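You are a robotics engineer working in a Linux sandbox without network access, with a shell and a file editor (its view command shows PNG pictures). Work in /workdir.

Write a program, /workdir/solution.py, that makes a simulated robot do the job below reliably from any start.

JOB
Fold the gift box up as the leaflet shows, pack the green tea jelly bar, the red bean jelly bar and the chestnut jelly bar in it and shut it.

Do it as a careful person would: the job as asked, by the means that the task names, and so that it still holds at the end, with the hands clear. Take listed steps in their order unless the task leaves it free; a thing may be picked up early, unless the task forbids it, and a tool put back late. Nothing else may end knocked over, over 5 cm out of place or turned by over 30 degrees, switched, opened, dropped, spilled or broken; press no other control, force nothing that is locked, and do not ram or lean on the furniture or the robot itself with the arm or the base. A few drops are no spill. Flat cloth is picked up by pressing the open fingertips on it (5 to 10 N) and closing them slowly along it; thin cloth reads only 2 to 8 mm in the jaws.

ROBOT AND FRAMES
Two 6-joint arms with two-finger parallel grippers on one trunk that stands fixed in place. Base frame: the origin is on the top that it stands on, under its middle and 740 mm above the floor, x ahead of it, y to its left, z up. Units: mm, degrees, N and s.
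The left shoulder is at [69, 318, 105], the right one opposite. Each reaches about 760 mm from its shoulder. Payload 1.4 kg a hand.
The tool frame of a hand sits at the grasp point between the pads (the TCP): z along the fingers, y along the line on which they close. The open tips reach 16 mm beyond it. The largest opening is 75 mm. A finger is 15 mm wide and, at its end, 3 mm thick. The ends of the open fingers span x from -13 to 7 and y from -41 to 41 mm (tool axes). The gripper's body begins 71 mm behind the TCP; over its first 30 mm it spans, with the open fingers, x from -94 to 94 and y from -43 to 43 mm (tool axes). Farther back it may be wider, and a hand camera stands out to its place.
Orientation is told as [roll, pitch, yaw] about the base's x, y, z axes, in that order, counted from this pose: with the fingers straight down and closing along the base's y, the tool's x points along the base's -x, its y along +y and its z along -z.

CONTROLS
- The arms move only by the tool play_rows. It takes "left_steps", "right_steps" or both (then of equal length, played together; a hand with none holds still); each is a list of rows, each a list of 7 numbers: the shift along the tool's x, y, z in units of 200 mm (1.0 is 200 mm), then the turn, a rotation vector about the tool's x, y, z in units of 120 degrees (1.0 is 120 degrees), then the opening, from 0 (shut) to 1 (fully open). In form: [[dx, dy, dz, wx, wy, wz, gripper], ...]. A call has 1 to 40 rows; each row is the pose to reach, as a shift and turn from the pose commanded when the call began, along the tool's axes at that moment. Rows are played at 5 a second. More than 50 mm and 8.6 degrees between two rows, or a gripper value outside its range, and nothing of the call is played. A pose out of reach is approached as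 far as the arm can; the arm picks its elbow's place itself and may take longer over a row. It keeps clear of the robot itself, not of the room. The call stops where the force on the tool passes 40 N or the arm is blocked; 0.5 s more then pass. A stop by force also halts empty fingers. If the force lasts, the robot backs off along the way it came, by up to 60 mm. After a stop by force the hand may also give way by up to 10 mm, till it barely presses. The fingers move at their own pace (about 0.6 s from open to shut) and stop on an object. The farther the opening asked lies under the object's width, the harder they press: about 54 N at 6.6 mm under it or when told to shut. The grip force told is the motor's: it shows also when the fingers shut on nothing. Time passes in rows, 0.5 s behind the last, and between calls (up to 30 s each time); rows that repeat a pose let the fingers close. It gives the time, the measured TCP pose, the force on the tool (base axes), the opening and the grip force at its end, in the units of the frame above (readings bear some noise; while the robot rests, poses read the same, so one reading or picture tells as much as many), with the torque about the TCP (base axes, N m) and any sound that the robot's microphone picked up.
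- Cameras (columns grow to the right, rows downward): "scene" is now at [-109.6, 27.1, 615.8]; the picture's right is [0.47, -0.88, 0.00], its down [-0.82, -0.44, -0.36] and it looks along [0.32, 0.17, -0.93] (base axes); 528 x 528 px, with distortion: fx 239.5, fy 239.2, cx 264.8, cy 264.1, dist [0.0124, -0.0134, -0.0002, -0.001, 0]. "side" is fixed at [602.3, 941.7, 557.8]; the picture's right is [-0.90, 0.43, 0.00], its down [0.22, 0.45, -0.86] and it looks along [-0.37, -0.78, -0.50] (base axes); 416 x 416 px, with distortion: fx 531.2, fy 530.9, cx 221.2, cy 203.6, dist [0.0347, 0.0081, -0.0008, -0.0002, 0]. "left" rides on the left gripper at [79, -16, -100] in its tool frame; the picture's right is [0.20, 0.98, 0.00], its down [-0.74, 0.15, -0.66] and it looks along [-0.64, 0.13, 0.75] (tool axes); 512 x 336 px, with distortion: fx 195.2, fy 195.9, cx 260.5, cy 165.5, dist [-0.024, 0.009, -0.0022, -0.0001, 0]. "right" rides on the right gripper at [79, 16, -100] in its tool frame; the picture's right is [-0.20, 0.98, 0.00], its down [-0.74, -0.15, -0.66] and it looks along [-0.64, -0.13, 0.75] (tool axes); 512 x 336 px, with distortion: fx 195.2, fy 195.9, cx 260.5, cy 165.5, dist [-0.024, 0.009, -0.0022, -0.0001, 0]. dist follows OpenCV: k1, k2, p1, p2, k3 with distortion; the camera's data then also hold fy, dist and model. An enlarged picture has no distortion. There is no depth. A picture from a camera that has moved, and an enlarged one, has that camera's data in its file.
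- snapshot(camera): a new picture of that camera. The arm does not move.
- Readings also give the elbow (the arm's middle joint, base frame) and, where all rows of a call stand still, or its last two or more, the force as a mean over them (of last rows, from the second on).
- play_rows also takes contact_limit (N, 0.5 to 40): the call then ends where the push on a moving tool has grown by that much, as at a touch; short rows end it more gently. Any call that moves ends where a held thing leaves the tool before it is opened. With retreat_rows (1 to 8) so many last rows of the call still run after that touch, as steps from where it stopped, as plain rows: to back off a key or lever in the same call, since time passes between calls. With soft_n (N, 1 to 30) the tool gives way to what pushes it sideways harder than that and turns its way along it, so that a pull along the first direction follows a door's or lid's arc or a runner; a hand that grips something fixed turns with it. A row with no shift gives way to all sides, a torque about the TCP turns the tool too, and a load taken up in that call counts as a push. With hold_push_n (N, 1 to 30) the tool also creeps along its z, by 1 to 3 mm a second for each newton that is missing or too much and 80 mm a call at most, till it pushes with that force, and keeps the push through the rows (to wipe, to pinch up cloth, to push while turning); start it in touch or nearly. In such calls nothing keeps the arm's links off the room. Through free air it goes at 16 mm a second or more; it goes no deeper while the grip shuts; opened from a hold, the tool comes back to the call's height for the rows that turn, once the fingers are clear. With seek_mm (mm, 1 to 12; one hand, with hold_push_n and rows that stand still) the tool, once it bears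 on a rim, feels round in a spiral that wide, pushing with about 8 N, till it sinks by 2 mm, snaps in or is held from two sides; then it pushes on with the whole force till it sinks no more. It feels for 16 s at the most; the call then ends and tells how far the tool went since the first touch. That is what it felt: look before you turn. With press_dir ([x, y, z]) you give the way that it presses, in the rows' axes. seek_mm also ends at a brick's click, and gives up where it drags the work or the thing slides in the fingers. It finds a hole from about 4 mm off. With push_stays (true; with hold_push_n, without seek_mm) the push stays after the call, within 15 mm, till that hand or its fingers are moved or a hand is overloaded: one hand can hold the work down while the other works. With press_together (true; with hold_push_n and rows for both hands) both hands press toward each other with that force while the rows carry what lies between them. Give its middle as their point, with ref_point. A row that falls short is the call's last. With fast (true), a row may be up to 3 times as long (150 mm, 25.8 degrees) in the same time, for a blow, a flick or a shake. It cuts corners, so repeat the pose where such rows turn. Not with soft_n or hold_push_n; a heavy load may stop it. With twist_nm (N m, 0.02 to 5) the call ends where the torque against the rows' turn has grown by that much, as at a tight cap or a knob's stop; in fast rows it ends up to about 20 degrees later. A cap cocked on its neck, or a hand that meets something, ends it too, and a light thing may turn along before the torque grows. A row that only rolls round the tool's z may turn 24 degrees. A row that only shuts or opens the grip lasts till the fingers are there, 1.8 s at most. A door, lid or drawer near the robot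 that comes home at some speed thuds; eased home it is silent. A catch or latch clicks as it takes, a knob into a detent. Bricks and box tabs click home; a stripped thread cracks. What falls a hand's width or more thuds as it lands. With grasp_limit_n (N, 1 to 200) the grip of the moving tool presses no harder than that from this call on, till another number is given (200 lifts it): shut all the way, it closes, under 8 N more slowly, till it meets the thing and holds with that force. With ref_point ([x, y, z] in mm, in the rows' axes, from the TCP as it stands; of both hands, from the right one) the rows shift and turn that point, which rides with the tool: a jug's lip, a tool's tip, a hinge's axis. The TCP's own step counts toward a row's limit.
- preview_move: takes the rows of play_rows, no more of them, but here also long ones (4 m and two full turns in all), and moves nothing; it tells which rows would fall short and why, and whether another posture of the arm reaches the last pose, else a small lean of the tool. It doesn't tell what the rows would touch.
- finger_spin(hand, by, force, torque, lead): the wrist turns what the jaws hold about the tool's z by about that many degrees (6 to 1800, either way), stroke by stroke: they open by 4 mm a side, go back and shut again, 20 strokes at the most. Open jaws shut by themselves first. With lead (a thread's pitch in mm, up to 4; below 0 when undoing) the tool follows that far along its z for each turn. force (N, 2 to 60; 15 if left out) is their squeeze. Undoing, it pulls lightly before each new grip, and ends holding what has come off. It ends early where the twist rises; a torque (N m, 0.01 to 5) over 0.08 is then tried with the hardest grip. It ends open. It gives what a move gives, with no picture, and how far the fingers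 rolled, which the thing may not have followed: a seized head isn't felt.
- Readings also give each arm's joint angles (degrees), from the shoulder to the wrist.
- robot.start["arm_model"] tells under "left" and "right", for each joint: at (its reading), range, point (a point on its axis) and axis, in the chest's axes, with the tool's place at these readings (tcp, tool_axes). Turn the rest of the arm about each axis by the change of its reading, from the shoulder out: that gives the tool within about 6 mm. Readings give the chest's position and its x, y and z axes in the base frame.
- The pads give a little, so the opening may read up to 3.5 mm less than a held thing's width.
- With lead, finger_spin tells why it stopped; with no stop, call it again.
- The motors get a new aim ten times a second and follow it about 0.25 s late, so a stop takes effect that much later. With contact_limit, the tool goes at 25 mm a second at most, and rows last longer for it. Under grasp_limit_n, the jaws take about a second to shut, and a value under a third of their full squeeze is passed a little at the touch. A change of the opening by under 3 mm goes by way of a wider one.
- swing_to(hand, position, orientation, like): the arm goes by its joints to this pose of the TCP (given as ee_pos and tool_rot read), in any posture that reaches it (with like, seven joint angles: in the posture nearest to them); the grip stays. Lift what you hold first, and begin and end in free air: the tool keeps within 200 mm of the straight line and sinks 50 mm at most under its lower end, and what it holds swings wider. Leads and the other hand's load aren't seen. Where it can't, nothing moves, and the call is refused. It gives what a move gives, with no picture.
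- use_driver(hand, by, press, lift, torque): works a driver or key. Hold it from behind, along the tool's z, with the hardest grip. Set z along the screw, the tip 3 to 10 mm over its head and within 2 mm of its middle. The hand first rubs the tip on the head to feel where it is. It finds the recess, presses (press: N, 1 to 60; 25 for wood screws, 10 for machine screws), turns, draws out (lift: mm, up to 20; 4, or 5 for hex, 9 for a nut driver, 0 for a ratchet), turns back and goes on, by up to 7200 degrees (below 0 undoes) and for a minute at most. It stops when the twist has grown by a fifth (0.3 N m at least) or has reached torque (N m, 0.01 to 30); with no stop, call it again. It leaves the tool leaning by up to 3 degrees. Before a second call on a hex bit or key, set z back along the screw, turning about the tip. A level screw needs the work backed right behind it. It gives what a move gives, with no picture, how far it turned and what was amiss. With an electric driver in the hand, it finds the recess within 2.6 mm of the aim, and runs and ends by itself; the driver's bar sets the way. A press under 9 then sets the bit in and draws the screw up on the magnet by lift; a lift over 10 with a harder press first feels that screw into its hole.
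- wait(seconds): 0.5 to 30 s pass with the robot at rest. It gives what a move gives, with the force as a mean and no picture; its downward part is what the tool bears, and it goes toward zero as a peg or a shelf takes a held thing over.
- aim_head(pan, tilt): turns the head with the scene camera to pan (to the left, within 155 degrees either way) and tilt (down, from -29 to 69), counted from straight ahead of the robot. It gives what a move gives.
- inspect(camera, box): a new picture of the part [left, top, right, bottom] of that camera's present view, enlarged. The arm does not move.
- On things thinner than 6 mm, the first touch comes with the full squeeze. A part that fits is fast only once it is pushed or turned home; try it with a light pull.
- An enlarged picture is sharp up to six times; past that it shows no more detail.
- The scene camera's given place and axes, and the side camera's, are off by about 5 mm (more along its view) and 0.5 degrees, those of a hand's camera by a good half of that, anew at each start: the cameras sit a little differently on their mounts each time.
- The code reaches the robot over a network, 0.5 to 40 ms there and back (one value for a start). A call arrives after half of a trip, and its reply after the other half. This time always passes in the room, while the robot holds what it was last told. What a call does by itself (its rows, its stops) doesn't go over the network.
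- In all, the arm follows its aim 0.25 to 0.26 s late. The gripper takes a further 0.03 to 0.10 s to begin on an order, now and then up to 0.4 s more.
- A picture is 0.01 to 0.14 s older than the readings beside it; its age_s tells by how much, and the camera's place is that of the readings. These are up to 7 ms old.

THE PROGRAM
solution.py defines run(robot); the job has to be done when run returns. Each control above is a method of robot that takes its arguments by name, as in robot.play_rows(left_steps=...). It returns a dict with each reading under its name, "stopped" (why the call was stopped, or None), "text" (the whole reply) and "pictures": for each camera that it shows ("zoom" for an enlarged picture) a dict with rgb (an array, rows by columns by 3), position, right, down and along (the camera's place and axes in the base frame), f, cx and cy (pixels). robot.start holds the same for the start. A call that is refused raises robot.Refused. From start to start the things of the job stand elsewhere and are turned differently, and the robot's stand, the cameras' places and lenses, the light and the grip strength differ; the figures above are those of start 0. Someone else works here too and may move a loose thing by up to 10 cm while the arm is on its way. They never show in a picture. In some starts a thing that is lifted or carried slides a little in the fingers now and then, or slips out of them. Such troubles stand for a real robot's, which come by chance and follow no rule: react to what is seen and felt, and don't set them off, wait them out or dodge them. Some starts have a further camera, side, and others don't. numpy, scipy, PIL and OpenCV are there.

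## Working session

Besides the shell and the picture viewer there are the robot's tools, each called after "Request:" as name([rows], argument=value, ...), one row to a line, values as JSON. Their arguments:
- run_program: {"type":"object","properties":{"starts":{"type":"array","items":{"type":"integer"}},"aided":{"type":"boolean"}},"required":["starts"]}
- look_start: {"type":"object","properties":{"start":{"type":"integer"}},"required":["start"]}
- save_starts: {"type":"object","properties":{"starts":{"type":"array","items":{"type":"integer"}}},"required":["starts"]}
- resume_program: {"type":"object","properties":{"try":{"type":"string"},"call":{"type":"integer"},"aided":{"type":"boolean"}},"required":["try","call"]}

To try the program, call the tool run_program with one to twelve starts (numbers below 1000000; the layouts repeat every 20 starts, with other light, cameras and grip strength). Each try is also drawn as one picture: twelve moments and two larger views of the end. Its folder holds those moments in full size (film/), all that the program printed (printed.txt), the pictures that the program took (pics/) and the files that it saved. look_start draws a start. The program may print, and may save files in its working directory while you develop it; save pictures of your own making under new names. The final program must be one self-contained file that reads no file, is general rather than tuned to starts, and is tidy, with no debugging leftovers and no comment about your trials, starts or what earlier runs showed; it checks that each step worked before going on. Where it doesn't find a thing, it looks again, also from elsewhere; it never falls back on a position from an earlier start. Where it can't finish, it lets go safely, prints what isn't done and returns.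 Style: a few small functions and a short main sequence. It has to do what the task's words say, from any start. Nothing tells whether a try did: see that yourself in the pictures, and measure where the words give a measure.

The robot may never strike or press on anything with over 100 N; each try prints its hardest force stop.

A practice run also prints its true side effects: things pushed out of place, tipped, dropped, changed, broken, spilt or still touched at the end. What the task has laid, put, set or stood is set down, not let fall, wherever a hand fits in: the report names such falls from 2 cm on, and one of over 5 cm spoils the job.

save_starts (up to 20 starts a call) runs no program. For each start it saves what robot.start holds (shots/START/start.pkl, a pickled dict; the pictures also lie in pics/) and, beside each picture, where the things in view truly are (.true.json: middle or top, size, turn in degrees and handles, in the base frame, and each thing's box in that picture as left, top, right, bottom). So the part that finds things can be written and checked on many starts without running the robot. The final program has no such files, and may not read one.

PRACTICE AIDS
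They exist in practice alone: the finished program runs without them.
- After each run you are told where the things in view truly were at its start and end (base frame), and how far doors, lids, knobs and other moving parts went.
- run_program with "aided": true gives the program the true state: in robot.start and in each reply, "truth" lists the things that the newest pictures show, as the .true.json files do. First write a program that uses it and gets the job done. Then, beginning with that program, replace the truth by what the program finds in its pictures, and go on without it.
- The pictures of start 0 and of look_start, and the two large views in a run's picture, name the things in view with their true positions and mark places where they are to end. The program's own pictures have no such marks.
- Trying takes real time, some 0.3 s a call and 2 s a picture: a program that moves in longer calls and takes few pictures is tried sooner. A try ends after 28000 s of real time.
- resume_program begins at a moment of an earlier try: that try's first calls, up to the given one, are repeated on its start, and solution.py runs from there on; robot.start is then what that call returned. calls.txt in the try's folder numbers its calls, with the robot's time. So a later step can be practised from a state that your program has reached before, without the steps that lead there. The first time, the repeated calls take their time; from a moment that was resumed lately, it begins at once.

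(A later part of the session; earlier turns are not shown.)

Request:
run_program(starts=[0], aided=true)

```text
start 0: the program ran to its end; ended at 8 s after 8 calls; force stops 0; side effects: none; picture: runs/002_start0/film.png
truly, at the start (base frame, mm): gift box middle [205.0, 98.0, 1.0], turned 85.0 degrees; green tea jelly bar middle [217.0, 413.0, 13.0], turned 3.0 degrees; gift box inside top [201.0, 98.0, 2.0], turned 85.0 degrees; red bean jelly bar middle [217.0, 485.0, 13.0], turned -4.0 degrees; chestnut jelly bar middle [217.0, 557.0, 13.0], turned 2.0 degrees; sweets tray middle [217.0, 485.0, 6.0], turned 0.0 degrees; gift box left front ear middle [275.0, -26.0, 1.0], turned to -0.0 degrees (shut 90.0, open 0.0); gift box left inner wall middle [190.0, -80.0, 1.0], turned to 0.0 degrees (shut 90.0, open 0.0); gift box left wall top middle [192.0, -52.0, 1.0], turned to 0.0 degrees (shut 90.0, open 0.0); gift box left outer wall middle [195.0, -24.0, 1.0], turned to -0.0 degrees (shut 90.0, open 0.0); gift box right inner wall middle [221.0, 275.0, 1.0], turned to 0.0 degrees (shut 90.0, open 0.0); gift box right wall top middle [218.0, 248.0, 1.0], turned to 0.0 degrees (shut 90.0, open 0.0); gift box left back ear middle [115.0, -13.0, 1.0], turned to 0.0 degrees (shut 90.0, open 0.0); gift box front wall middle [287.0, 91.0, 1.0], turned to 0.0 degrees (shut 90.0, open 0.0); gift box right outer wall middle [216.0, 219.0, 1.0], turned to 0.0 degrees (shut 90.0, open 0.0); gift box right back ear middle [135.0, 222.0, 1.0], turned to 0.0 degrees (shut 90.0, open 0.0)
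truly, at the end (base frame, mm): gift box middle [205.0, 98.0, 1.0], turned 85.0 degrees; green tea jelly bar middle [217.0, 413.0, 13.0], turned 3.0 degrees; gift box inside top [201.0, 98.0, 2.0], turned 85.0 degrees; red bean jelly bar middle [217.0, 485.0, 13.0], turned -4.0 degrees; chestnut jelly bar middle [217.0, 557.0, 13.0], turned 2.0 degrees; sweets tray middle [217.0, 485.0, 6.0], turned 0.0 degrees; gift box left front ear middle [275.0, -26.0, 1.0], turned to -0.0 degrees (shut 90.0, open 0.0); gift box left inner wall middle [190.0, -80.0, 1.0], turned to 0.0 degrees (shut 90.0, open 0.0); gift box left wall top middle [192.0, -52.0, 1.0], turned to 0.0 degrees (shut 90.0, open 0.0); gift box left outer wall middle [195.0, -24.0, 1.0], turned to -0.0 degrees (shut 90.0, open 0.0); gift box right inner wall middle [221.0, 275.0, 1.0], turned to 0.0 degrees (shut 90.0, open 0.0); gift box right wall top middle [218.0, 248.0, 1.0], turned to 0.0 degrees (shut 90.0, open 0.0); gift box left back ear middle [115.0, -13.0, 1.0], turned to 0.0 degrees (shut 90.0, open 0.0); gift box front wall middle [287.0, 91.0, 1.0], turned to 0.0 degrees (shut 90.0, open 0.0); gift box right outer wall middle [216.0, 219.0, 1.0], turned to 0.0 degrees (shut 90.0, open 0.0); gift box right back ear middle [135.0, 222.0, 1.0], turned to 0.0 degrees (shut 90.0, open 0.0)
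truly, parts that move: gift box left front ear turns from 90 (shut) to 0 (open) degrees: -0 at the start, -0 to -0 on the way, -0 at the end; gift box left inner wall turns from 90 (shut) to 0 (open) degrees: 0 at the start, 0 to 0 on the way, 0 at the end; gift box left wall top turns from 90 (shut) to 0 (open) degrees: 0 at the start, 0 to 0 on the way, 0 at the end; gift box left outer wall turns from 90 (shut) to 0 (open) degrees: -0 at the start, -0 to -0 on the way, -0 at the end; gift box right inner wall turns from 90 (shut) to 0 (open) degrees: 0 at the start, 0 to 0 on the way, 0 at the end; gift box right wall top turns from 90 (shut) to 0 (open) degrees: 0 at the start, 0 to 0 on the way, 0 at the end; gift box left back ear turns from 90 (shut) to 0 (open) degrees: 0 at the start, 0 to 0 on the way, 0 at the end; gift box front wall turns from 90 (shut) to 0 (open) degrees: 0 at the start, 0 to 0 on the way, 0 at the end
s tray', 'centre': [217.0, 485.0, 6.0], 'size': [140.0, 240.0, 12.0], 'yaw': 0.0, 'tilt': 0, 'foot_top_z': [0.0, 12.0]}
{'name': 'gift box left front ear', 'centre': [275.0, -26.0, 1.0], 'handles': [[270.0, -46.0, 1.0]], 'moves': 'turns', 'axis': [-1.0, 0.09, 0.0], 'pivot': [280.0, -2.0, 1.0], 'now': -0.0, 'shut_open': [90.0, 0.0]}
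{'name': 'gift box left inner wall', 'centre': [190.0, -80.0, 1.0], 'handles': [[189.0, -97.0, 1.0]], 'moves': 'turns', 'axis': [-1.0, 0.09, 0.0], 'pivot': [192.0, -54.0, 1.0], 'now': 0.0, 'shut_open': [90.0, 0.0]}
{'name': 'gift box left wall top', 'centre': [192.0, -52.0, 1.0], 'moves': 'turns', 'axis': [-1.0, 0.09, 0.0], 'pivot': [193.0, -49.0, 1.0], 'now': 0.0, 'shut_open': [90.0, 0.0]}
{'name': 'gift box left outer wall', 'centre': [195.0, -24.0, 1.0], 'moves': 'turns', 'axis': [-1.0, 0.09, 0.0], 'pivot': [197.0, 2.0, 1.0], 'now': -0.0, 'shut_open': [90.0, 0.0]}
{'name': 'gift box right inner wall', 'centre': [221.0, 275.0, 1.0], 'handles': [[222.0, 293.0, 1.0]], 'moves': 'turns', 'axis': [1.0, -0.09, 0.0], 'pivot': [218.0, 250.0, 1.0], 'now': 0.0, 'shut_open': [90.0, 0.0]}
{'name': 'gift box right wall top', 'centre': [218.0, 248.0, 1.0], 'moves': 'turns', 'axis': [1.0, -0.09, 0.0], 'pivot': [218.0, 245.0, 1.0], 'now': 0.0, 'shut_open': [90.0, 0.0]}
{'name': 'gift box left back ear', 'centre': [115.0, -13.0, 1.0], 'handles': [[117.0, -32.0, 1.0]], 'moves': 'turns', 'axis': [-1.0, 0.09, 0.0], 'pivot': [115.0, 12.0, 1.0], 'now': 0.0, 'shut_open': [90.0, 0.0]}
{'name': 'gift box front wall', 'centre': [287.0, 91.0, 1.0], 'moves': 'turns', 'axis': [-0.09, -1.0, 0.0], 'pivot': [261.0, 93.0, 1.0], 'now': 0.0, 'shut_open': [90.0, 0.0]}
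{'name': 'gift box right outer wall', 'centre': [216.0, 219.0, 1.0], 'moves': 'turns', 'axis': [1.0, -0.09, 0.0], 'pivot': [214.0, 193.0, 1.0], 'now': 0.0, 'shut_open': [90.0, 0.0]}
{'name': 'gift box right back ear', 'centre': [135.0, 222.0, 1.0], 'handles': [[141.0, 241.0, 1.0]], 'moves': 'turns', 'axis': [1.0, -0.09, 0.0], 'pivot': [131.0, 198.0, 1.0], 'now': 0.0, 'shut_open': [90.0, 0.0]}
dict_keys(['stopped', 'text', 'clock', 'left_ee_pos', 'left_tool_rot', 'left_force', 'left_moment', 'left_gripper_width', 'left_grip_force', 'left_joint angles', 'left_elbow', 'right_ee_pos', 'right_tool_rot', 'right_force', 'right_moment', 'right_gripper_width', 'right_grip_force', 'right_joint angles', 'right_elbow', 'chest position', 'chest axes', 'head pan, tilt', 'truth', 'pictures']) dict_keys([])
taken
```

```bash
cd /workdir && ls -R runs/002_start0 | head -60; cat runs/002_start0/calls.txt; head -c 1500 runs/002_start0/printed.txt
```

```text
runs/002_start0:
calls.txt
film
film.png
pics
printed.txt
solution.py

runs/002_start0/film:
00_0s.png
01_0s.png
02_4s.png
03_4s.png
04_4s.png
05_4s.png
06_8s.png
07_8s.png
08_8s.png
09_8s.png
10_8s.png
11_8s.png

runs/002_start0/pics:
000_left.json
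000_left.png
000_right.json
000_right.png
000_scene.json
000_scene.png
000_side.json
000_side.png
002_zoom.json
002_zoom.png
003_zoom.json
003_zoom.png
004_zoom.json
004_zoom.png
006_scene.json
006_scene.png
008_scene.json
008_scene.png
1 1.0 s aim_head
2 1.1 s inspect
3 1.1 s inspect
4 1.1 s inspect
5 3.5 s aim_head
6 3.5 s snapshot
7 8.1 s aim_head
8 8.1 s snapshot
{'name': 'gift box', 'centre': [205.0, 98.0, 1.0], 'size': [191.0, 112.0, 2.0], 'yaw': 85.0, 'tilt': 0, 'foot_top_z': [0.0, 2.0]}
{'name': 'green tea jelly bar', 'centre': [217.0, 413.0, 13.0], 'size': [82.0, 30.0, 18.0], 'yaw': 3.0, 'tilt': 0, 'foot_top_z': [4.0, 22.0]}
{'name': 'gift box inside', 'top': [201.0, 98.0, 2.0], 'size': [152.0, 86.0], 'yaw': 85.0}
{'name': 'red bean jelly bar', 'centre': [217.0, 485.0, 13.0], 'size': [82.0, 30.0, 18.0], 'yaw': -4.0, 'tilt': 0, 'foot_top_z': [4.0, 22.0]}
{'name': 'chestnut jelly bar', 'centre': [217.0, 557.0, 13.0], 'size': [82.0, 30.0, 18.0], 'yaw': 2.0, 'tilt': 0, 'foot_top_z': [4.0, 22.0]}
{'name': 'sweets tray', 'centre': [217.0, 485.0, 6.0], 'size': [140.0, 240.0, 12.0], 'yaw': 0.0, 'tilt': 0, 'foot_top_z': [0.0, 12.0]}
{'name': 'gift box left front ear', 'centre': [275.0, -26.0, 1.0], 'handles': [[270.0, -46.0, 1.0]], 'moves': 'turns', 'axis': [-1.0, 0.09, 0.0], 'pivot': [280.0, -2.0, 1.0], 'now': -0.0, 'shut_open': [90.0, 0.0]}
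{'name': 'gift box left inner wall', 'centre': [190.0, -80.0, 1.0], 'handles': [[189.0, -97.0, 1.0]], 'moves': 'turns', 'axis': [-1.0, 0.09, 0.0], 'pivot': [192.0, -54.0, 1.0], 'now': 0.0, 'shut_open': [90.0, 0.0]}
{'name': 'gift box left wall top', 'centre': [192.0, -52.0, 1.0], 'moves': 'turns', 'axis': [-1.0, 0.09, 0.0], 'pivot': [193.0, -49.0, 1.0], 'now': 0.0, 'shut_open': [90.0, 0.0]}
{'name': 'gift box left outer wall', 'centre': [195.0, -24.0, 1.0], 'moves': 'turns', 'axis': [-1.0, 0.09, 0.0]
```

View /workdir/runs/002_start0/film.png

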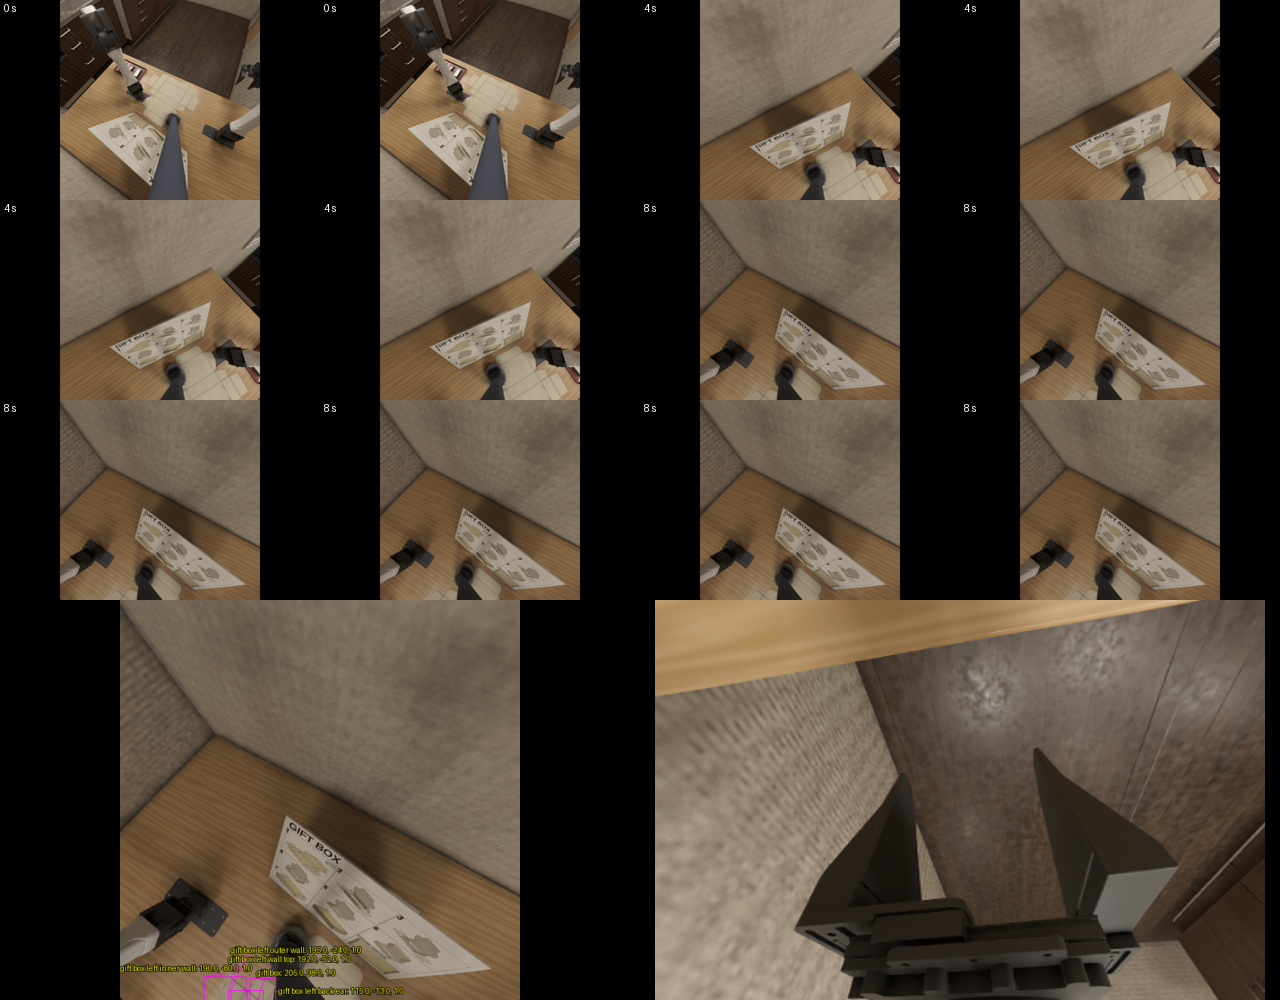

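View /workdir/runs/002_start0/pics/002_zoom.png

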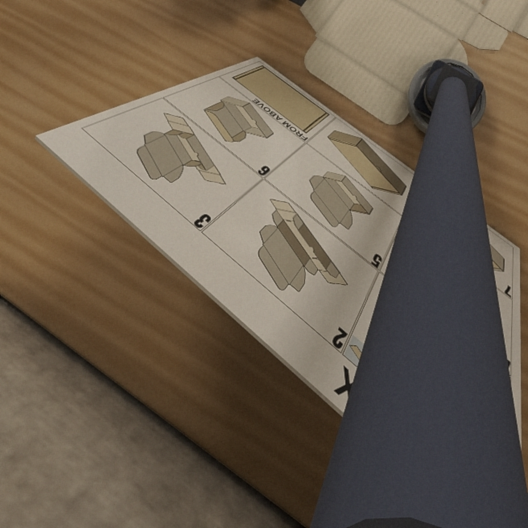

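View /workdir/runs/002_start0/pics/003_zoom.png

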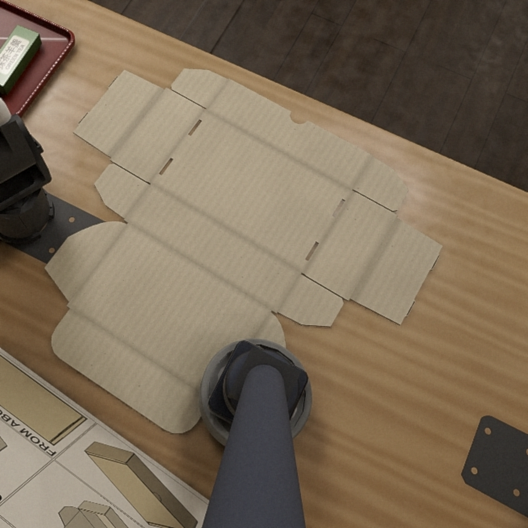

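View /workdir/runs/002_start0/pics/006_scene.png

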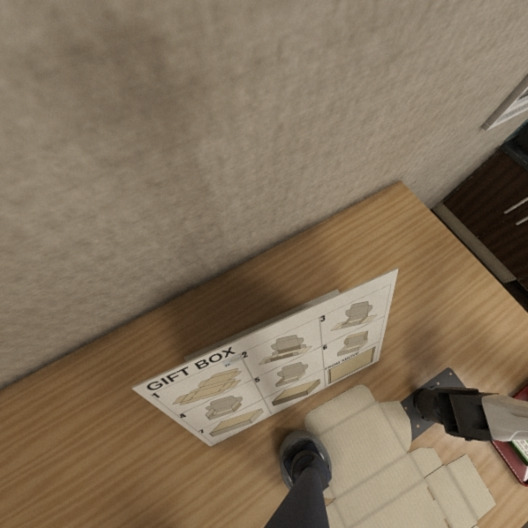

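```bash
cd /workdir && cat > solution.py <<'E'
import numpy as np, json
from PIL import Image
def run(robot):
    r=robot.aim_head(pan=150,tilt=69)
    for b in ([130,260,400,530],[160,355,250,445],[230,320,320,410],[305,285,395,375],[185,375,275,465],[250,345,340,435],[310,320,400,410]):
        r=robot.inspect(camera="scene",box=b)
    r=robot.aim_head(pan=0,tilt=69)
    r=robot.snapshot(camera="scene")
    print(r['text'])
    r=robot.inspect(camera="scene",box=[150,170,330,350])
    print(r['pictures']['zoom'].keys())
E
```

```text
(no output)
```

Request:
run_program(starts=[0])

```text
start 0: the program crashed; ended at 2 s after 2 calls; force stops 0; side effects: none; picture: runs/003_start0/film.png
truly, at the start (base frame, mm): gift box middle [205.0, 98.0, 1.0], turned 85.0 degrees; green tea jelly bar middle [217.0, 413.0, 13.0], turned 3.0 degrees; gift box inside top [201.0, 98.0, 2.0], turned 85.0 degrees; red bean jelly bar middle [217.0, 485.0, 13.0], turned -4.0 degrees; chestnut jelly bar middle [217.0, 557.0, 13.0], turned 2.0 degrees; sweets tray middle [217.0, 485.0, 6.0], turned 0.0 degrees; gift box left front ear middle [275.0, -26.0, 1.0], turned to -0.0 degrees (shut 90.0, open 0.0); gift box left inner wall middle [190.0, -80.0, 1.0], turned to 0.0 degrees (shut 90.0, open 0.0); gift box left wall top middle [192.0, -52.0, 1.0], turned to 0.0 degrees (shut 90.0, open 0.0); gift box left outer wall middle [195.0, -24.0, 1.0], turned to -0.0 degrees (shut 90.0, open 0.0); gift box right inner wall middle [221.0, 275.0, 1.0], turned to 0.0 degrees (shut 90.0, open 0.0); gift box right wall top middle [218.0, 248.0, 1.0], turned to 0.0 degrees (shut 90.0, open 0.0); gift box left back ear middle [115.0, -13.0, 1.0], turned to 0.0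 degrees (shut 90.0, open 0.0); gift box front wall middle [287.0, 91.0, 1.0], turned to 0.0 degrees (shut 90.0, open 0.0); gift box right outer wall middle [216.0, 219.0, 1.0], turned to 0.0 degrees (shut 90.0, open 0.0); gift box right back ear middle [135.0, 222.0, 1.0], turned to 0.0 degrees (shut 90.0, open 0.0)
truly, at the end (base frame, mm): gift box middle [205.0, 98.0, 1.0], turned 85.0 degrees; green tea jelly bar middle [217.0, 413.0, 13.0], turned 3.0 degrees; gift box inside top [201.0, 98.0, 2.0], turned 85.0 degrees; red bean jelly bar middle [217.0, 485.0, 13.0], turned -4.0 degrees; chestnut jelly bar middle [217.0, 557.0, 13.0], turned 2.0 degrees; sweets tray middle [217.0, 485.0, 6.0], turned 0.0 degrees; gift box left front ear middle [275.0, -26.0, 1.0], turned to -0.0 degrees (shut 90.0, open 0.0); gift box left inner wall middle [190.0, -80.0, 1.0], turned to 0.0 degrees (shut 90.0, open 0.0); gift box left wall top middle [192.0, -52.0, 1.0], turned to 0.0 degrees (shut 90.0, open 0.0); gift box left outer wall middle [195.0, -24.0, 1.0], turned to -0.0 degrees (shut 90.0, open 0.0); gift box right inner wall middle [221.0, 275.0, 1.0], turned to 0.0 degrees (shut 90.0, open 0.0); gift box right wall top middle [218.0, 248.0, 1.0], turned to 0.0 degrees (shut 90.0, open 0.0); gift box left back ear middle [115.0, -13.0, 1.0], turned to 0.0 degrees (shut 90.0, open 0.0); gift box front wall middle [287.0, 91.0, 1.0], turned to 0.0 degrees (shut 90.0, open 0.0); gift box right outer wall middle [216.0, 219.0, 1.0], turned to 0.0 degrees (shut 90.0, open 0.0); gift box right back ear middle [135.0, 222.0, 1.0], turned to 0.0 degrees (shut 90.0, open 0.0)
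truly, parts that move: gift box left front ear turns from 90 (shut) to 0 (open) degrees: -0 at the start, -0 to -0 on the way, -0 at the end; gift box left inner wall turns from 90 (shut) to 0 (open) degrees: 0 at the start, 0 to 0 on the way, 0 at the end; gift box left wall top turns from 90 (shut) to 0 (open) degrees: 0 at the start, 0 to 0 on the way, 0 at the end; gift box left outer wall turns from 90 (shut) to 0 (open) degrees: -0 at the start, -0 to -0 on the way, -0 at the end; gift box right inner wall turns from 90 (shut) to 0 (open) degrees: 0 at the start, 0 to 0 on the way, 0 at the end; gift box right wall top turns from 90 (shut) to 0 (open) degrees: 0 at the start, 0 to 0 on the way, 0 at the end; gift box left back ear turns from 90 (shut) to 0 (open) degrees: 0 at the start, 0 to 0 on the way, 0 at the end; gift box front wall turns from 90 (shut) to 0 (open) degrees: 0 at the start, 0 to 0 on the way, 0 at the end
Traceback (most recent call last):
  File "solution.py", line 6, in run
    r=robot.inspect(camera="scene",box=b)
Refused: 530 is not a number from 0 to 528
```

```bash
cd /workdir && sed -i 's/\[130,260,400,530\]/[130,250,400,520]/' solution.py
```

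```text
(no output)
```

Request:
run_program(starts=[0], aided=true)

```text
start 0: the program ran to its end; ended at 5 s after 11 calls; force stops 0; side effects: none; picture: runs/004_start0/film.png
truly, at the start (base frame, mm): gift box middle [205.0, 98.0, 1.0], turned 85.0 degrees; green tea jelly bar middle [217.0, 413.0, 13.0], turned 3.0 degrees; gift box inside top [201.0, 98.0, 2.0], turned 85.0 degrees; red bean jelly bar middle [217.0, 485.0, 13.0], turned -4.0 degrees; chestnut jelly bar middle [217.0, 557.0, 13.0], turned 2.0 degrees; sweets tray middle [217.0, 485.0, 6.0], turned 0.0 degrees; gift box left front ear middle [275.0, -26.0, 1.0], turned to -0.0 degrees (shut 90.0, open 0.0); gift box left inner wall middle [190.0, -80.0, 1.0], turned to 0.0 degrees (shut 90.0, open 0.0); gift box left wall top middle [192.0, -52.0, 1.0], turned to 0.0 degrees (shut 90.0, open 0.0); gift box left outer wall middle [195.0, -24.0, 1.0], turned to -0.0 degrees (shut 90.0, open 0.0); gift box right inner wall middle [221.0, 275.0, 1.0], turned to 0.0 degrees (shut 90.0, open 0.0); gift box right wall top middle [218.0, 248.0, 1.0], turned to 0.0 degrees (shut 90.0, open 0.0); gift box left back ear middle [115.0, -13.0, 1.0], turned to 0.0 degrees (shut 90.0, open 0.0); gift box front wall middle [287.0, 91.0, 1.0], turned to 0.0 degrees (shut 90.0, open 0.0); gift box right outer wall middle [216.0, 219.0, 1.0], turned to 0.0 degrees (shut 90.0, open 0.0); gift box right back ear middle [135.0, 222.0, 1.0], turned to 0.0 degrees (shut 90.0, open 0.0)
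truly, at the end (base frame, mm): gift box middle [205.0, 98.0, 1.0], turned 85.0 degrees; green tea jelly bar middle [217.0, 413.0, 13.0], turned 3.0 degrees; gift box inside top [201.0, 98.0, 2.0], turned 85.0 degrees; red bean jelly bar middle [217.0, 485.0, 13.0], turned -4.0 degrees; chestnut jelly bar middle [217.0, 557.0, 13.0], turned 2.0 degrees; sweets tray middle [217.0, 485.0, 6.0], turned 0.0 degrees; gift box left front ear middle [275.0, -26.0, 1.0], turned to -0.0 degrees (shut 90.0, open 0.0); gift box left inner wall middle [190.0, -80.0, 1.0], turned to 0.0 degrees (shut 90.0, open 0.0); gift box left wall top middle [192.0, -52.0, 1.0], turned to 0.0 degrees (shut 90.0, open 0.0); gift box left outer wall middle [195.0, -24.0, 1.0], turned to -0.0 degrees (shut 90.0, open 0.0); gift box right inner wall middle [221.0, 275.0, 1.0], turned to 0.0 degrees (shut 90.0, open 0.0); gift box right wall top middle [218.0, 248.0, 1.0], turned to 0.0 degrees (shut 90.0, open 0.0); gift box left back ear middle [115.0, -13.0, 1.0], turned to 0.0 degrees (shut 90.0, open 0.0); gift box front wall middle [287.0, 91.0, 1.0], turned to 0.0 degrees (shut 90.0, open 0.0); gift box right outer wall middle [216.0, 219.0, 1.0], turned to 0.0 degrees (shut 90.0, open 0.0); gift box right back ear middle [135.0, 222.0, 1.0], turned to 0.0 degrees (shut 90.0, open 0.0)
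truly, parts that move: gift box left front ear turns from 90 (shut) to 0 (open) degrees: -0 at the start, -0 to -0 on the way, -0 at the end; gift box left inner wall turns from 90 (shut) to 0 (open) degrees: 0 at the start, 0 to 0 on the way, 0 at the end; gift box left wall top turns from 90 (shut) to 0 (open) degrees: 0 at the start, 0 to 0 on the way, 0 at the end; gift box left outer wall turns from 90 (shut) to 0 (open) degrees: -0 at the start, -0 to -0 on the way, -0 at the end; gift box right inner wall turns from 90 (shut) to 0 (open) degrees: 0 at the start, 0 to 0 on the way, 0 at the end; gift box right wall top turns from 90 (shut) to 0 (open) degrees: 0 at the start, 0 to 0 on the way, 0 at the end; gift box left back ear turns from 90 (shut) to 0 (open) degrees: 0 at the start, 0 to 0 on the way, 0 at the end; gift box front wall turns from 90 (shut) to 0 (open) degrees: 0 at the start, 0 to 0 on the way, 0 at the end
taken
dict_keys(['position', 'right', 'down', 'along', 'f', 'cx', 'cy', 'age_s', 'rgb'])
```

```bash
cd /workdir && ls runs/004_start0/pics; python3 -c "
from PIL import Image
import numpy as np
L=[np.array(Image.open(f'runs/004_start0/pics/00{i}_zoom.png').convert('RGB')) for i in range(3,9)]
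Image.fromarray(np.vstack([np.hstack(L[:3]),np.hstack(L[3:])])).save('tmp/a.png')
"
```

```text
000_left.json
000_left.png
000_right.json
000_right.png
000_scene.json
000_scene.png
000_side.json
000_side.png
002_zoom.json
002_zoom.png
003_zoom.json
003_zoom.png
004_zoom.json
004_zoom.png
005_zoom.json
005_zoom.png
006_zoom.json
006_zoom.png
007_zoom.json
007_zoom.png
008_zoom.json
008_zoom.png
011_scene.json
011_scene.png
012_zoom.json
012_zoom.png
```

View /workdir/tmp/a.png

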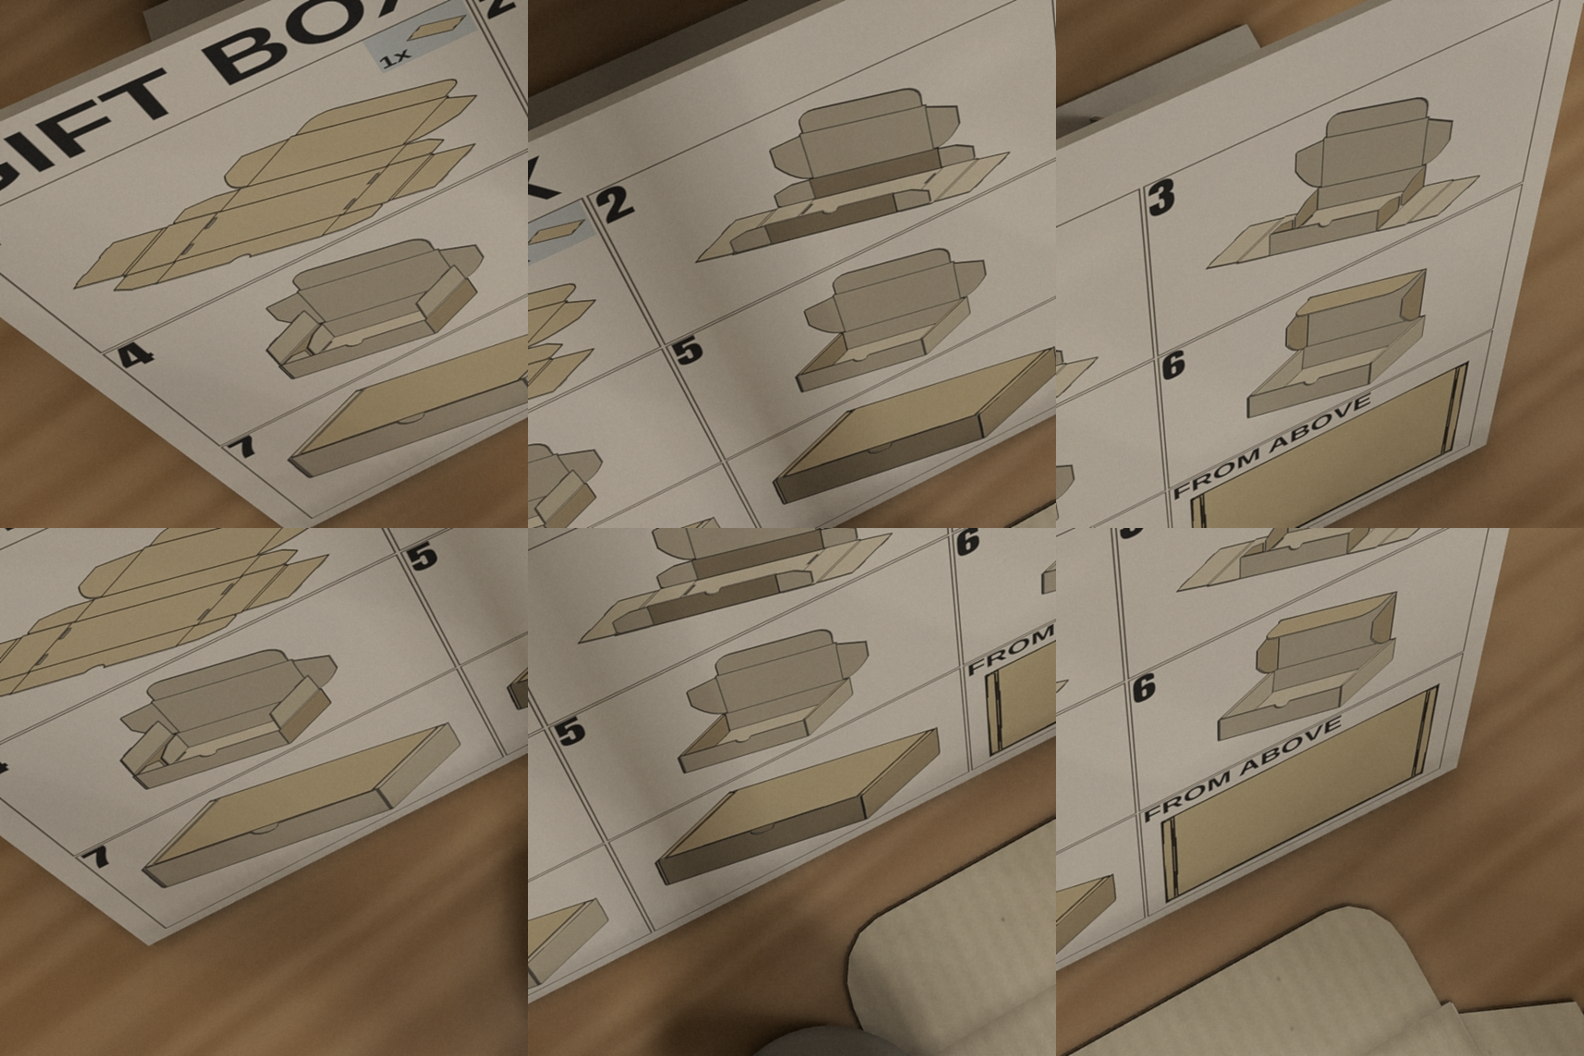

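View /workdir/runs/004_start0/pics/011_zoom.png

```text
The path /workdir/runs/004_start0/pics/011_zoom.png does not exist. Please provide a valid path.
```

View /workdir/runs/004_start0/pics/012_zoom.png

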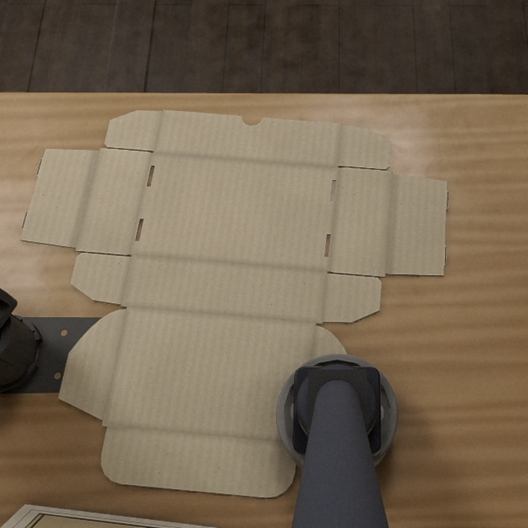

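View /workdir/runs/004_start0/pics/011_scene.png

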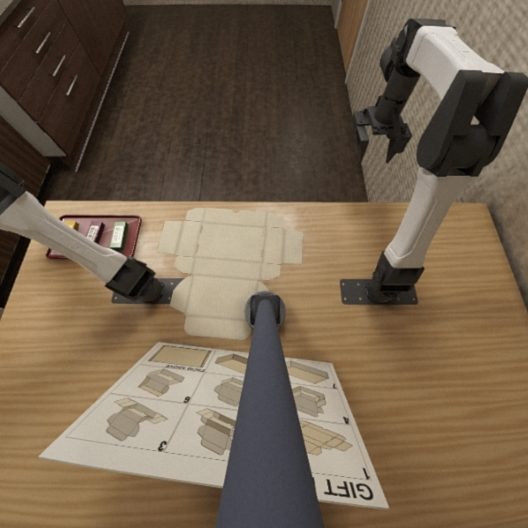

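```bash
cd /workdir && cat > lib.py <<'E'
import numpy as np, json, time
from scipy.spatial.transform import Rotation as Rot
np.set_printoptions(precision=1,suppress=True,linewidth=200)
DOWN=np.diag([-1.,1.,-1.])
def rpy2R(rpy): return Rot.from_euler('xyz',rpy,degrees=True).as_matrix()@DOWN
def R2rpy(R): return Rot.from_matrix(R@DOWN).as_euler('xyz',degrees=True)
def rv(v): return Rot.from_rotvec(np.asarray(v,float),degrees=True).as_matrix()
def logR(R): return Rot.from_matrix(R).as_rotvec(degrees=True)
class Rig:
    def __init__(s,robot):
        s.robot=robot; s.r=robot.start
        s.cmd={h:[np.array(s.r[h+'_ee_pos']),rpy2R(s.r[h+'_tool_rot']),min(1,s.r[h+'_gripper_width']/75)] for h in('left','right')}
    def pos(s,h): return np.array(s.r[h+'_ee_pos'])
    def rot(s,h): return rpy2R(s.r[h+'_tool_rot'])
    def move(s,h,p=None,R=None,g=None,step=30,astep=8,hold=0,**kw):
        p0,R0,g0=s.cmd[h]
        p=p0 if p is None else np.array(p,float); R=R0 if R is None else R; g=g0 if g is None else g
        d=R0.T@(p-p0); w=logR(R0.T@R)
        n=int(max(1,np.ceil(np.linalg.norm(d)/step),np.ceil(np.linalg.norm(w)/astep)))
        rows=[[*(d*k/n/200),*(w*k/n/120),g] for k in range(1,n+1)]
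        rows+=[rows[-1]]*hold
        s.r=s.robot.play_rows(**{h+'_steps':[[float(x) for x in r] for r in rows]},**kw)
        s.cmd[h]=[p,R,g]
        s.show(h)
        return s.r
    def show(s,h):
        r=s.r
        print(f"t={r['clock']:.1f}",h,'cmd',s.cmd[h][0],R2rpy(s.cmd[h][1]),'at',s.pos(h),r[h+'_tool_rot'],'F',r[h+'_force'],'w',r[h+'_gripper_width'],'q',r[h+'_joint angles'],r['stopped'],list(r['pictures']))
E
cat > solution.py <<'E'
import sys; sys.path.insert(0,'/workdir')
from lib import *
def run(robot):
    g=Rig(robot)
    r=robot.aim_head(pan=0,tilt=69)
    r=robot.snapshot(camera="scene")
    for t in r['truth']: print(t)
    for b in ([150,195,240,285],[225,195,315,285],[160,260,250,350],[215,260,305,350]):
        r=robot.inspect(camera="scene",box=b)
    t=time.time()
    g.move('right',[300,-100,200],rpy2R([0,0,0]))
    print(g.r['text'], time.time()-t)
    g.move('right',[250,-50,200],rpy2R([0,0,45]))
    r=robot.snapshot(camera="right")
    r=robot.snapshot(camera="side")
    r=robot.snapshot(camera="scene")
    print(robot.preview_move(right_steps=[[0,0,0.3,0,0,0,1],[0,3,0.3,0,0,0,1]])['text'])
E
```

```text
(no output)
```

Request:
run_program(starts=[0], aided=true)

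```text
start 0: the program ran to its end; ended at 5 s after 12 calls; force stops 0; side effects: none; picture: runs/005_start0/film.png
truly, at the start (base frame, mm): gift box middle [205.0, 98.0, 1.0], turned 85.0 degrees; green tea jelly bar middle [217.0, 413.0, 13.0], turned 3.0 degrees; gift box inside top [201.0, 98.0, 2.0], turned 85.0 degrees; red bean jelly bar middle [217.0, 485.0, 13.0], turned -4.0 degrees; chestnut jelly bar middle [217.0, 557.0, 13.0], turned 2.0 degrees; sweets tray middle [217.0, 485.0, 6.0], turned 0.0 degrees; gift box left front ear middle [275.0, -26.0, 1.0], turned to -0.0 degrees (shut 90.0, open 0.0); gift box left inner wall middle [190.0, -80.0, 1.0], turned to 0.0 degrees (shut 90.0, open 0.0); gift box left wall top middle [192.0, -52.0, 1.0], turned to 0.0 degrees (shut 90.0, open 0.0); gift box left outer wall middle [195.0, -24.0, 1.0], turned to -0.0 degrees (shut 90.0, open 0.0); gift box right inner wall middle [221.0, 275.0, 1.0], turned to 0.0 degrees (shut 90.0, open 0.0); gift box right wall top middle [218.0, 248.0, 1.0], turned to 0.0 degrees (shut 90.0, open 0.0); gift box left back ear middle [115.0, -13.0, 1.0], turned to 0.0 degrees (shut 90.0, open 0.0); gift box front wall middle [287.0, 91.0, 1.0], turned to 0.0 degrees (shut 90.0, open 0.0); gift box right outer wall middle [216.0, 219.0, 1.0], turned to 0.0 degrees (shut 90.0, open 0.0); gift box right back ear middle [135.0, 222.0, 1.0], turned to 0.0 degrees (shut 90.0, open 0.0)
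truly, at the end (base frame, mm): gift box middle [205.0, 98.0, 1.0], turned 85.0 degrees; green tea jelly bar middle [217.0, 413.0, 13.0], turned 3.0 degrees; gift box inside top [201.0, 98.0, 2.0], turned 85.0 degrees; red bean jelly bar middle [217.0, 485.0, 13.0], turned -4.0 degrees; chestnut jelly bar middle [217.0, 557.0, 13.0], turned 2.0 degrees; sweets tray middle [217.0, 485.0, 6.0], turned 0.0 degrees; gift box left front ear middle [275.0, -26.0, 1.0], turned to -0.0 degrees (shut 90.0, open 0.0); gift box left inner wall middle [190.0, -80.0, 1.0], turned to 0.0 degrees (shut 90.0, open 0.0); gift box left wall top middle [192.0, -52.0, 1.0], turned to 0.0 degrees (shut 90.0, open 0.0); gift box left outer wall middle [195.0, -24.0, 1.0], turned to -0.0 degrees (shut 90.0, open 0.0); gift box left back ear middle [115.0, -13.0, 1.0], turned to 0.0 degrees (shut 90.0, open 0.0); gift box front wall middle [287.0, 91.0, 1.0], turned to 0.0 degrees (shut 90.0, open 0.0); gift box back wall middle [124.0, 105.0, 1.0], turned to -0.0 degrees (shut 90.0, open 0.0); gift box left lid wing middle [32.0, 6.0, 1.0], turned to 0.0 degrees (shut 90.0, open 0.0); gift box right inner wall middle [221.0, 275.0, 1.0], turned to 0.0 degrees (shut 90.0, open 0.0); gift box right front ear middle [296.0, 208.0, 1.0], turned to -0.0 degrees (shut 90.0, open 0.0)
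truly, parts that move: gift box left front ear turns from 90 (shut) to 0 (open) degrees: -0 at the start, -0 to -0 on the way, -0 at the end; gift box left inner wall turns from 90 (shut) to 0 (open) degrees: 0 at the start, 0 to 0 on the way, 0 at the end; gift box left wall top turns from 90 (shut) to 0 (open) degrees: 0 at the start, 0 to 0 on the way, 0 at the end; gift box left outer wall turns from 90 (shut) to 0 (open) degrees: -0 at the start, -0 to -0 on the way, -0 at the end; gift box right inner wall turns from 90 (shut) to 0 (open) degrees: 0 at the start, 0 to 0 on the way, 0 at the end; gift box right wall top turns from 90 (shut) to 0 (open) degrees: 0 at the start, 0 to 0 on the way, 0 at the end; gift box left back ear turns from 90 (shut) to 0 (open) degrees: 0 at the start, 0 to 0 on the way, 0 at the end; gift box front wall turns from 90 (shut) to 0 (open) degrees: 0 at the start, 0 to 0 on the way, 0 at the end
'turns', 'axis': [1.0, -0.09, 0.0], 'pivot': [218.0, 250.0, 1.0], 'now': 0.0, 'shut_open': [90.0, 0.0]}
{'name': 'gift box right wall top', 'centre': [218.0, 248.0, 1.0], 'moves': 'turns', 'axis': [1.0, -0.09, 0.0], 'pivot': [218.0, 245.0, 1.0], 'now': 0.0, 'shut_open': [90.0, 0.0]}
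{'name': 'gift box left back ear', 'centre': [115.0, -13.0, 1.0], 'handles': [[117.0, -32.0, 1.0]], 'moves': 'turns', 'axis': [-1.0, 0.09, 0.0], 'pivot': [115.0, 12.0, 1.0], 'now': 0.0, 'shut_open': [90.0, 0.0]}
{'name': 'gift box front wall', 'centre': [287.0, 91.0, 1.0], 'moves': 'turns', 'axis': [-0.09, -1.0, 0.0], 'pivot': [261.0, 93.0, 1.0], 'now': 0.0, 'shut_open': [90.0, 0.0]}
{'name': 'gift box right outer wall', 'centre': [216.0, 219.0, 1.0], 'moves': 'turns', 'axis': [1.0, -0.09, 0.0], 'pivot': [214.0, 193.0, 1.0], 'now': 0.0, 'shut_open': [90.0, 0.0]}
{'name': 'gift box right back ear', 'centre': [135.0, 222.0, 1.0], 'handles': [[141.0, 241.0, 1.0]], 'moves': 'turns', 'axis': [1.0, -0.09, 0.0], 'pivot': [131.0, 198.0, 1.0], 'now': 0.0, 'shut_open': [90.0, 0.0]}
t=3.0 right cmd [ 300. -100.  200.] [0. 0. 0.] at [ 339.8 -179.7  162.8] [0.2, 0.9, -0.2] F [-0.4, 0.1, -0.3] w 74.9 q [20.1, 17.8, 0.0, 75.5, 87.5, 89.5, 20.3] None []
clock: 3.0
left_ee_pos: [189.6, 630.5, 111.1]
left_tool_rot: [1.3, -0.4, 0.2]
left_force: [-0.3, 0.1, -0.2]
left_moment: [0.01, 0.01, -0.04]
left_gripper_width: 74.9
left_grip_force: 0.0
left_joint angles: [-62.2, 21.3, 0.0, 82.3, 75.1, 90.3, -62.0]
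left_elbow: [113.9, 403.0, 351.1]
right_ee_pos: [339.8, -179.7, 162.8]
right_tool_rot: [0.2, 0.9, -0.2]
right_force: [-0.4, 0.1, -0.3]
right_moment: [0.03, 0.0, 0.02]
right_gripper_width: 74.9
right_grip_force: 0.1
right_joint angles: [20.1, 17.8, 0.0, 75.5, 87.5, 89.5, 20.3]
right_elbow: [155.0, -264.8, 355.9]
right hand out of reach, approached as far as the arm can: row 5 (row 5: joint 4 at its end (1 is at the shoulder); short by 8.0 mm and 0.0 degrees)
right joints allow a turn about the tool's z of: [100.0, -140.0]
chest position: [-0.0, -0.1, 104.9]
chest axes: [[1.0, 0.0, 0.0], [0.0, 1.0, 0.0], [0.0, 0.0, 1.0]]
head pan, tilt: [-0.1, 68.8] 1.499016284942627
t=4.7 right cmd [250. -50. 200.] [ 0.  0. 45.] at [ 290.5 -130.1  165.6] [0.8, 0.6, 44.6] F [1.0, -0.4, -0.4] w 74.9 q [37.2, 14.2, 0.0, 79.4, 87.1, 89.3, -7.4] None []
right hand would fall short: row 2 (row 2: joint 4 at its end (1 is at the shoulder); short by 247.0 mm and 0.0 degrees; no clear posture reaches the last pose from here)
```

```bash
cd /workdir && d=$(ls -d runs/* | tail -1); cat $d/printed.txt; ls $d/pics
```

```text
{'name': 'gift box', 'centre': [205.0, 98.0, 1.0], 'size': [191.0, 112.0, 2.0], 'yaw': 85.0, 'tilt': 0, 'foot_top_z': [0.0, 2.0]}
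{'name': 'green tea jelly bar', 'centre': [217.0, 413.0, 13.0], 'size': [82.0, 30.0, 18.0], 'yaw': 3.0, 'tilt': 0, 'foot_top_z': [4.0, 22.0]}
{'name': 'gift box inside', 'top': [201.0, 98.0, 2.0], 'size': [152.0, 86.0], 'yaw': 85.0}
{'name': 'red bean jelly bar', 'centre': [217.0, 485.0, 13.0], 'size': [82.0, 30.0, 18.0], 'yaw': -4.0, 'tilt': 0, 'foot_top_z': [4.0, 22.0]}
{'name': 'chestnut jelly bar', 'centre': [217.0, 557.0, 13.0], 'size': [82.0, 30.0, 18.0], 'yaw': 2.0, 'tilt': 0, 'foot_top_z': [4.0, 22.0]}
{'name': 'sweets tray', 'centre': [217.0, 485.0, 6.0], 'size': [140.0, 240.0, 12.0], 'yaw': 0.0, 'tilt': 0, 'foot_top_z': [0.0, 12.0]}
{'name': 'gift box left front ear', 'centre': [275.0, -26.0, 1.0], 'handles': [[270.0, -46.0, 1.0]], 'moves': 'turns', 'axis': [-1.0, 0.09, 0.0], 'pivot': [280.0, -2.0, 1.0], 'now': -0.0, 'shut_open': [90.0, 0.0]}
{'name': 'gift box left inner wall', 'centre': [190.0, -80.0, 1.0], 'handles': [[189.0, -97.0, 1.0]], 'moves': 'turns', 'axis': [-1.0, 0.09, 0.0], 'pivot': [192.0, -54.0, 1.0], 'now': 0.0, 'shut_open': [90.0, 0.0]}
{'name': 'gift box left wall top', 'centre': [192.0, -52.0, 1.0], 'moves': 'turns', 'axis': [-1.0, 0.09, 0.0], 'pivot': [193.0, -49.0, 1.0], 'now': 0.0, 'shut_open': [90.0, 0.0]}
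{'name': 'gift box left outer wall', 'centre': [195.0, -24.0, 1.0], 'moves': 'turns', 'axis': [-1.0, 0.09, 0.0], 'pivot': [197.0, 2.0, 1.0], 'now': -0.0, 'shut_open': [90.0, 0.0]}
{'name': 'gift box right inner wall', 'centre': [221.0, 275.0, 1.0], 'handles': [[222.0, 293.0, 1.0]], 'moves': 'turns', 'axis': [1.0, -0.09, 0.0], 'pivot': [218.0, 250.0, 1.0], 'now': 0.0, 'shut_open': [90.0, 0.0]}
{'name': 'gift box right wall top', 'centre': [218.0, 248.0, 1.0], 'moves': 'turns', 'axis': [1.0, -0.09, 0.0], 'pivot': [218.0, 245.0, 1.0], 'now': 0.0, 'shut_open': [90.0, 0.0]}
{'name': 'gift box left back ear', 'centre': [115.0, -13.0, 1.0], 'handles': [[117.0, -32.0, 1.0]], 'moves': 'turns', 'axis': [-1.0, 0.09, 0.0], 'pivot': [115.0, 12.0, 1.0], 'now': 0.0, 'shut_open': [90.0, 0.0]}
{'name': 'gift box front wall', 'centre': [287.0, 91.0, 1.0], 'moves': 'turns', 'axis': [-0.09, -1.0, 0.0], 'pivot': [261.0, 93.0, 1.0], 'now': 0.0, 'shut_open': [90.0, 0.0]}
{'name': 'gift box right outer wall', 'centre': [216.0, 219.0, 1.0], 'moves': 'turns', 'axis': [1.0, -0.09, 0.0], 'pivot': [214.0, 193.0, 1.0], 'now': 0.0, 'shut_open': [90.0, 0.0]}
{'name': 'gift box right back ear', 'centre': [135.0, 222.0, 1.0], 'handles': [[141.0, 241.0, 1.0]], 'moves': 'turns', 'axis': [1.0, -0.09, 0.0], 'pivot': [131.0, 198.0, 1.0], 'now': 0.0, 'shut_open': [90.0, 0.0]}
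t=3.0 right cmd [ 300. -100.  200.] [0. 0. 0.] at [ 339.8 -179.7  162.8] [0.2, 0.9, -0.2] F [-0.4, 0.1, -0.3] w 74.9 q [20.1, 17.8, 0.0, 75.5, 87.5, 89.5, 20.3] None []
clock: 3.0
left_ee_pos: [189.6, 630.5, 111.1]
left_tool_rot: [1.3, -0.4, 0.2]
left_force: [-0.3, 0.1, -0.2]
left_moment: [0.01, 0.01, -0.04]
left_gripper_width: 74.9
left_grip_force: 0.0
left_joint angles: [-62.2, 21.3, 0.0, 82.3, 75.1, 90.3, -62.0]
left_elbow: [113.9, 403.0, 351.1]
right_ee_pos: [339.8, -179.7, 162.8]
right_tool_rot: [0.2, 0.9, -0.2]
right_force: [-0.4, 0.1, -0.3]
right_moment: [0.03, 0.0, 0.02]
right_gripper_width: 74.9
right_grip_force: 0.1
right_joint angles: [20.1, 17.8, 0.0, 75.5, 87.5, 89.5, 20.3]
right_elbow: [155.0, -264.8, 355.9]
right hand out of reach, approached as far as the arm can: row 5 (row 5: joint 4 at its end (1 is at the shoulder); short by 8.0 mm and 0.0 degrees)
right joints allow a turn about the tool's z of: [100.0, -140.0]
chest position: [-0.0, -0.1, 104.9]
chest axes: [[1.0, 0.0, 0.0], [0.0, 1.0, 0.0], [0.0, 0.0, 1.0]]
head pan, tilt: [-0.1, 68.8] 1.499016284942627
t=4.7 right cmd [250. -50. 200.] [ 0.  0. 45.] at [ 290.5 -130.1  165.6] [0.8, 0.6, 44.6] F [1.0, -0.4, -0.4] w 74.9 q [37.2, 14.2, 0.0, 79.4, 87.1, 89.3, -7.4] None []
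right hand would fall short: row 2 (row 2: joint 4 at its end (1 is at the shoulder); short by 247.0 mm and 0.0 degrees; no clear posture reaches the last pose from here)
000_left.json
000_left.png
000_right.json
000_right.png
000_scene.json
000_scene.png
000_side.json
000_side.png
002_scene.json
002_scene.png
003_zoom.json
003_zoom.png
004_zoom.json
004_zoom.png
005_zoom.json
005_zoom.png
006_zoom.json
006_zoom.png
009_right.json
009_right.png
010_side.json
010_side.png
011_scene.json
011_scene.png
```

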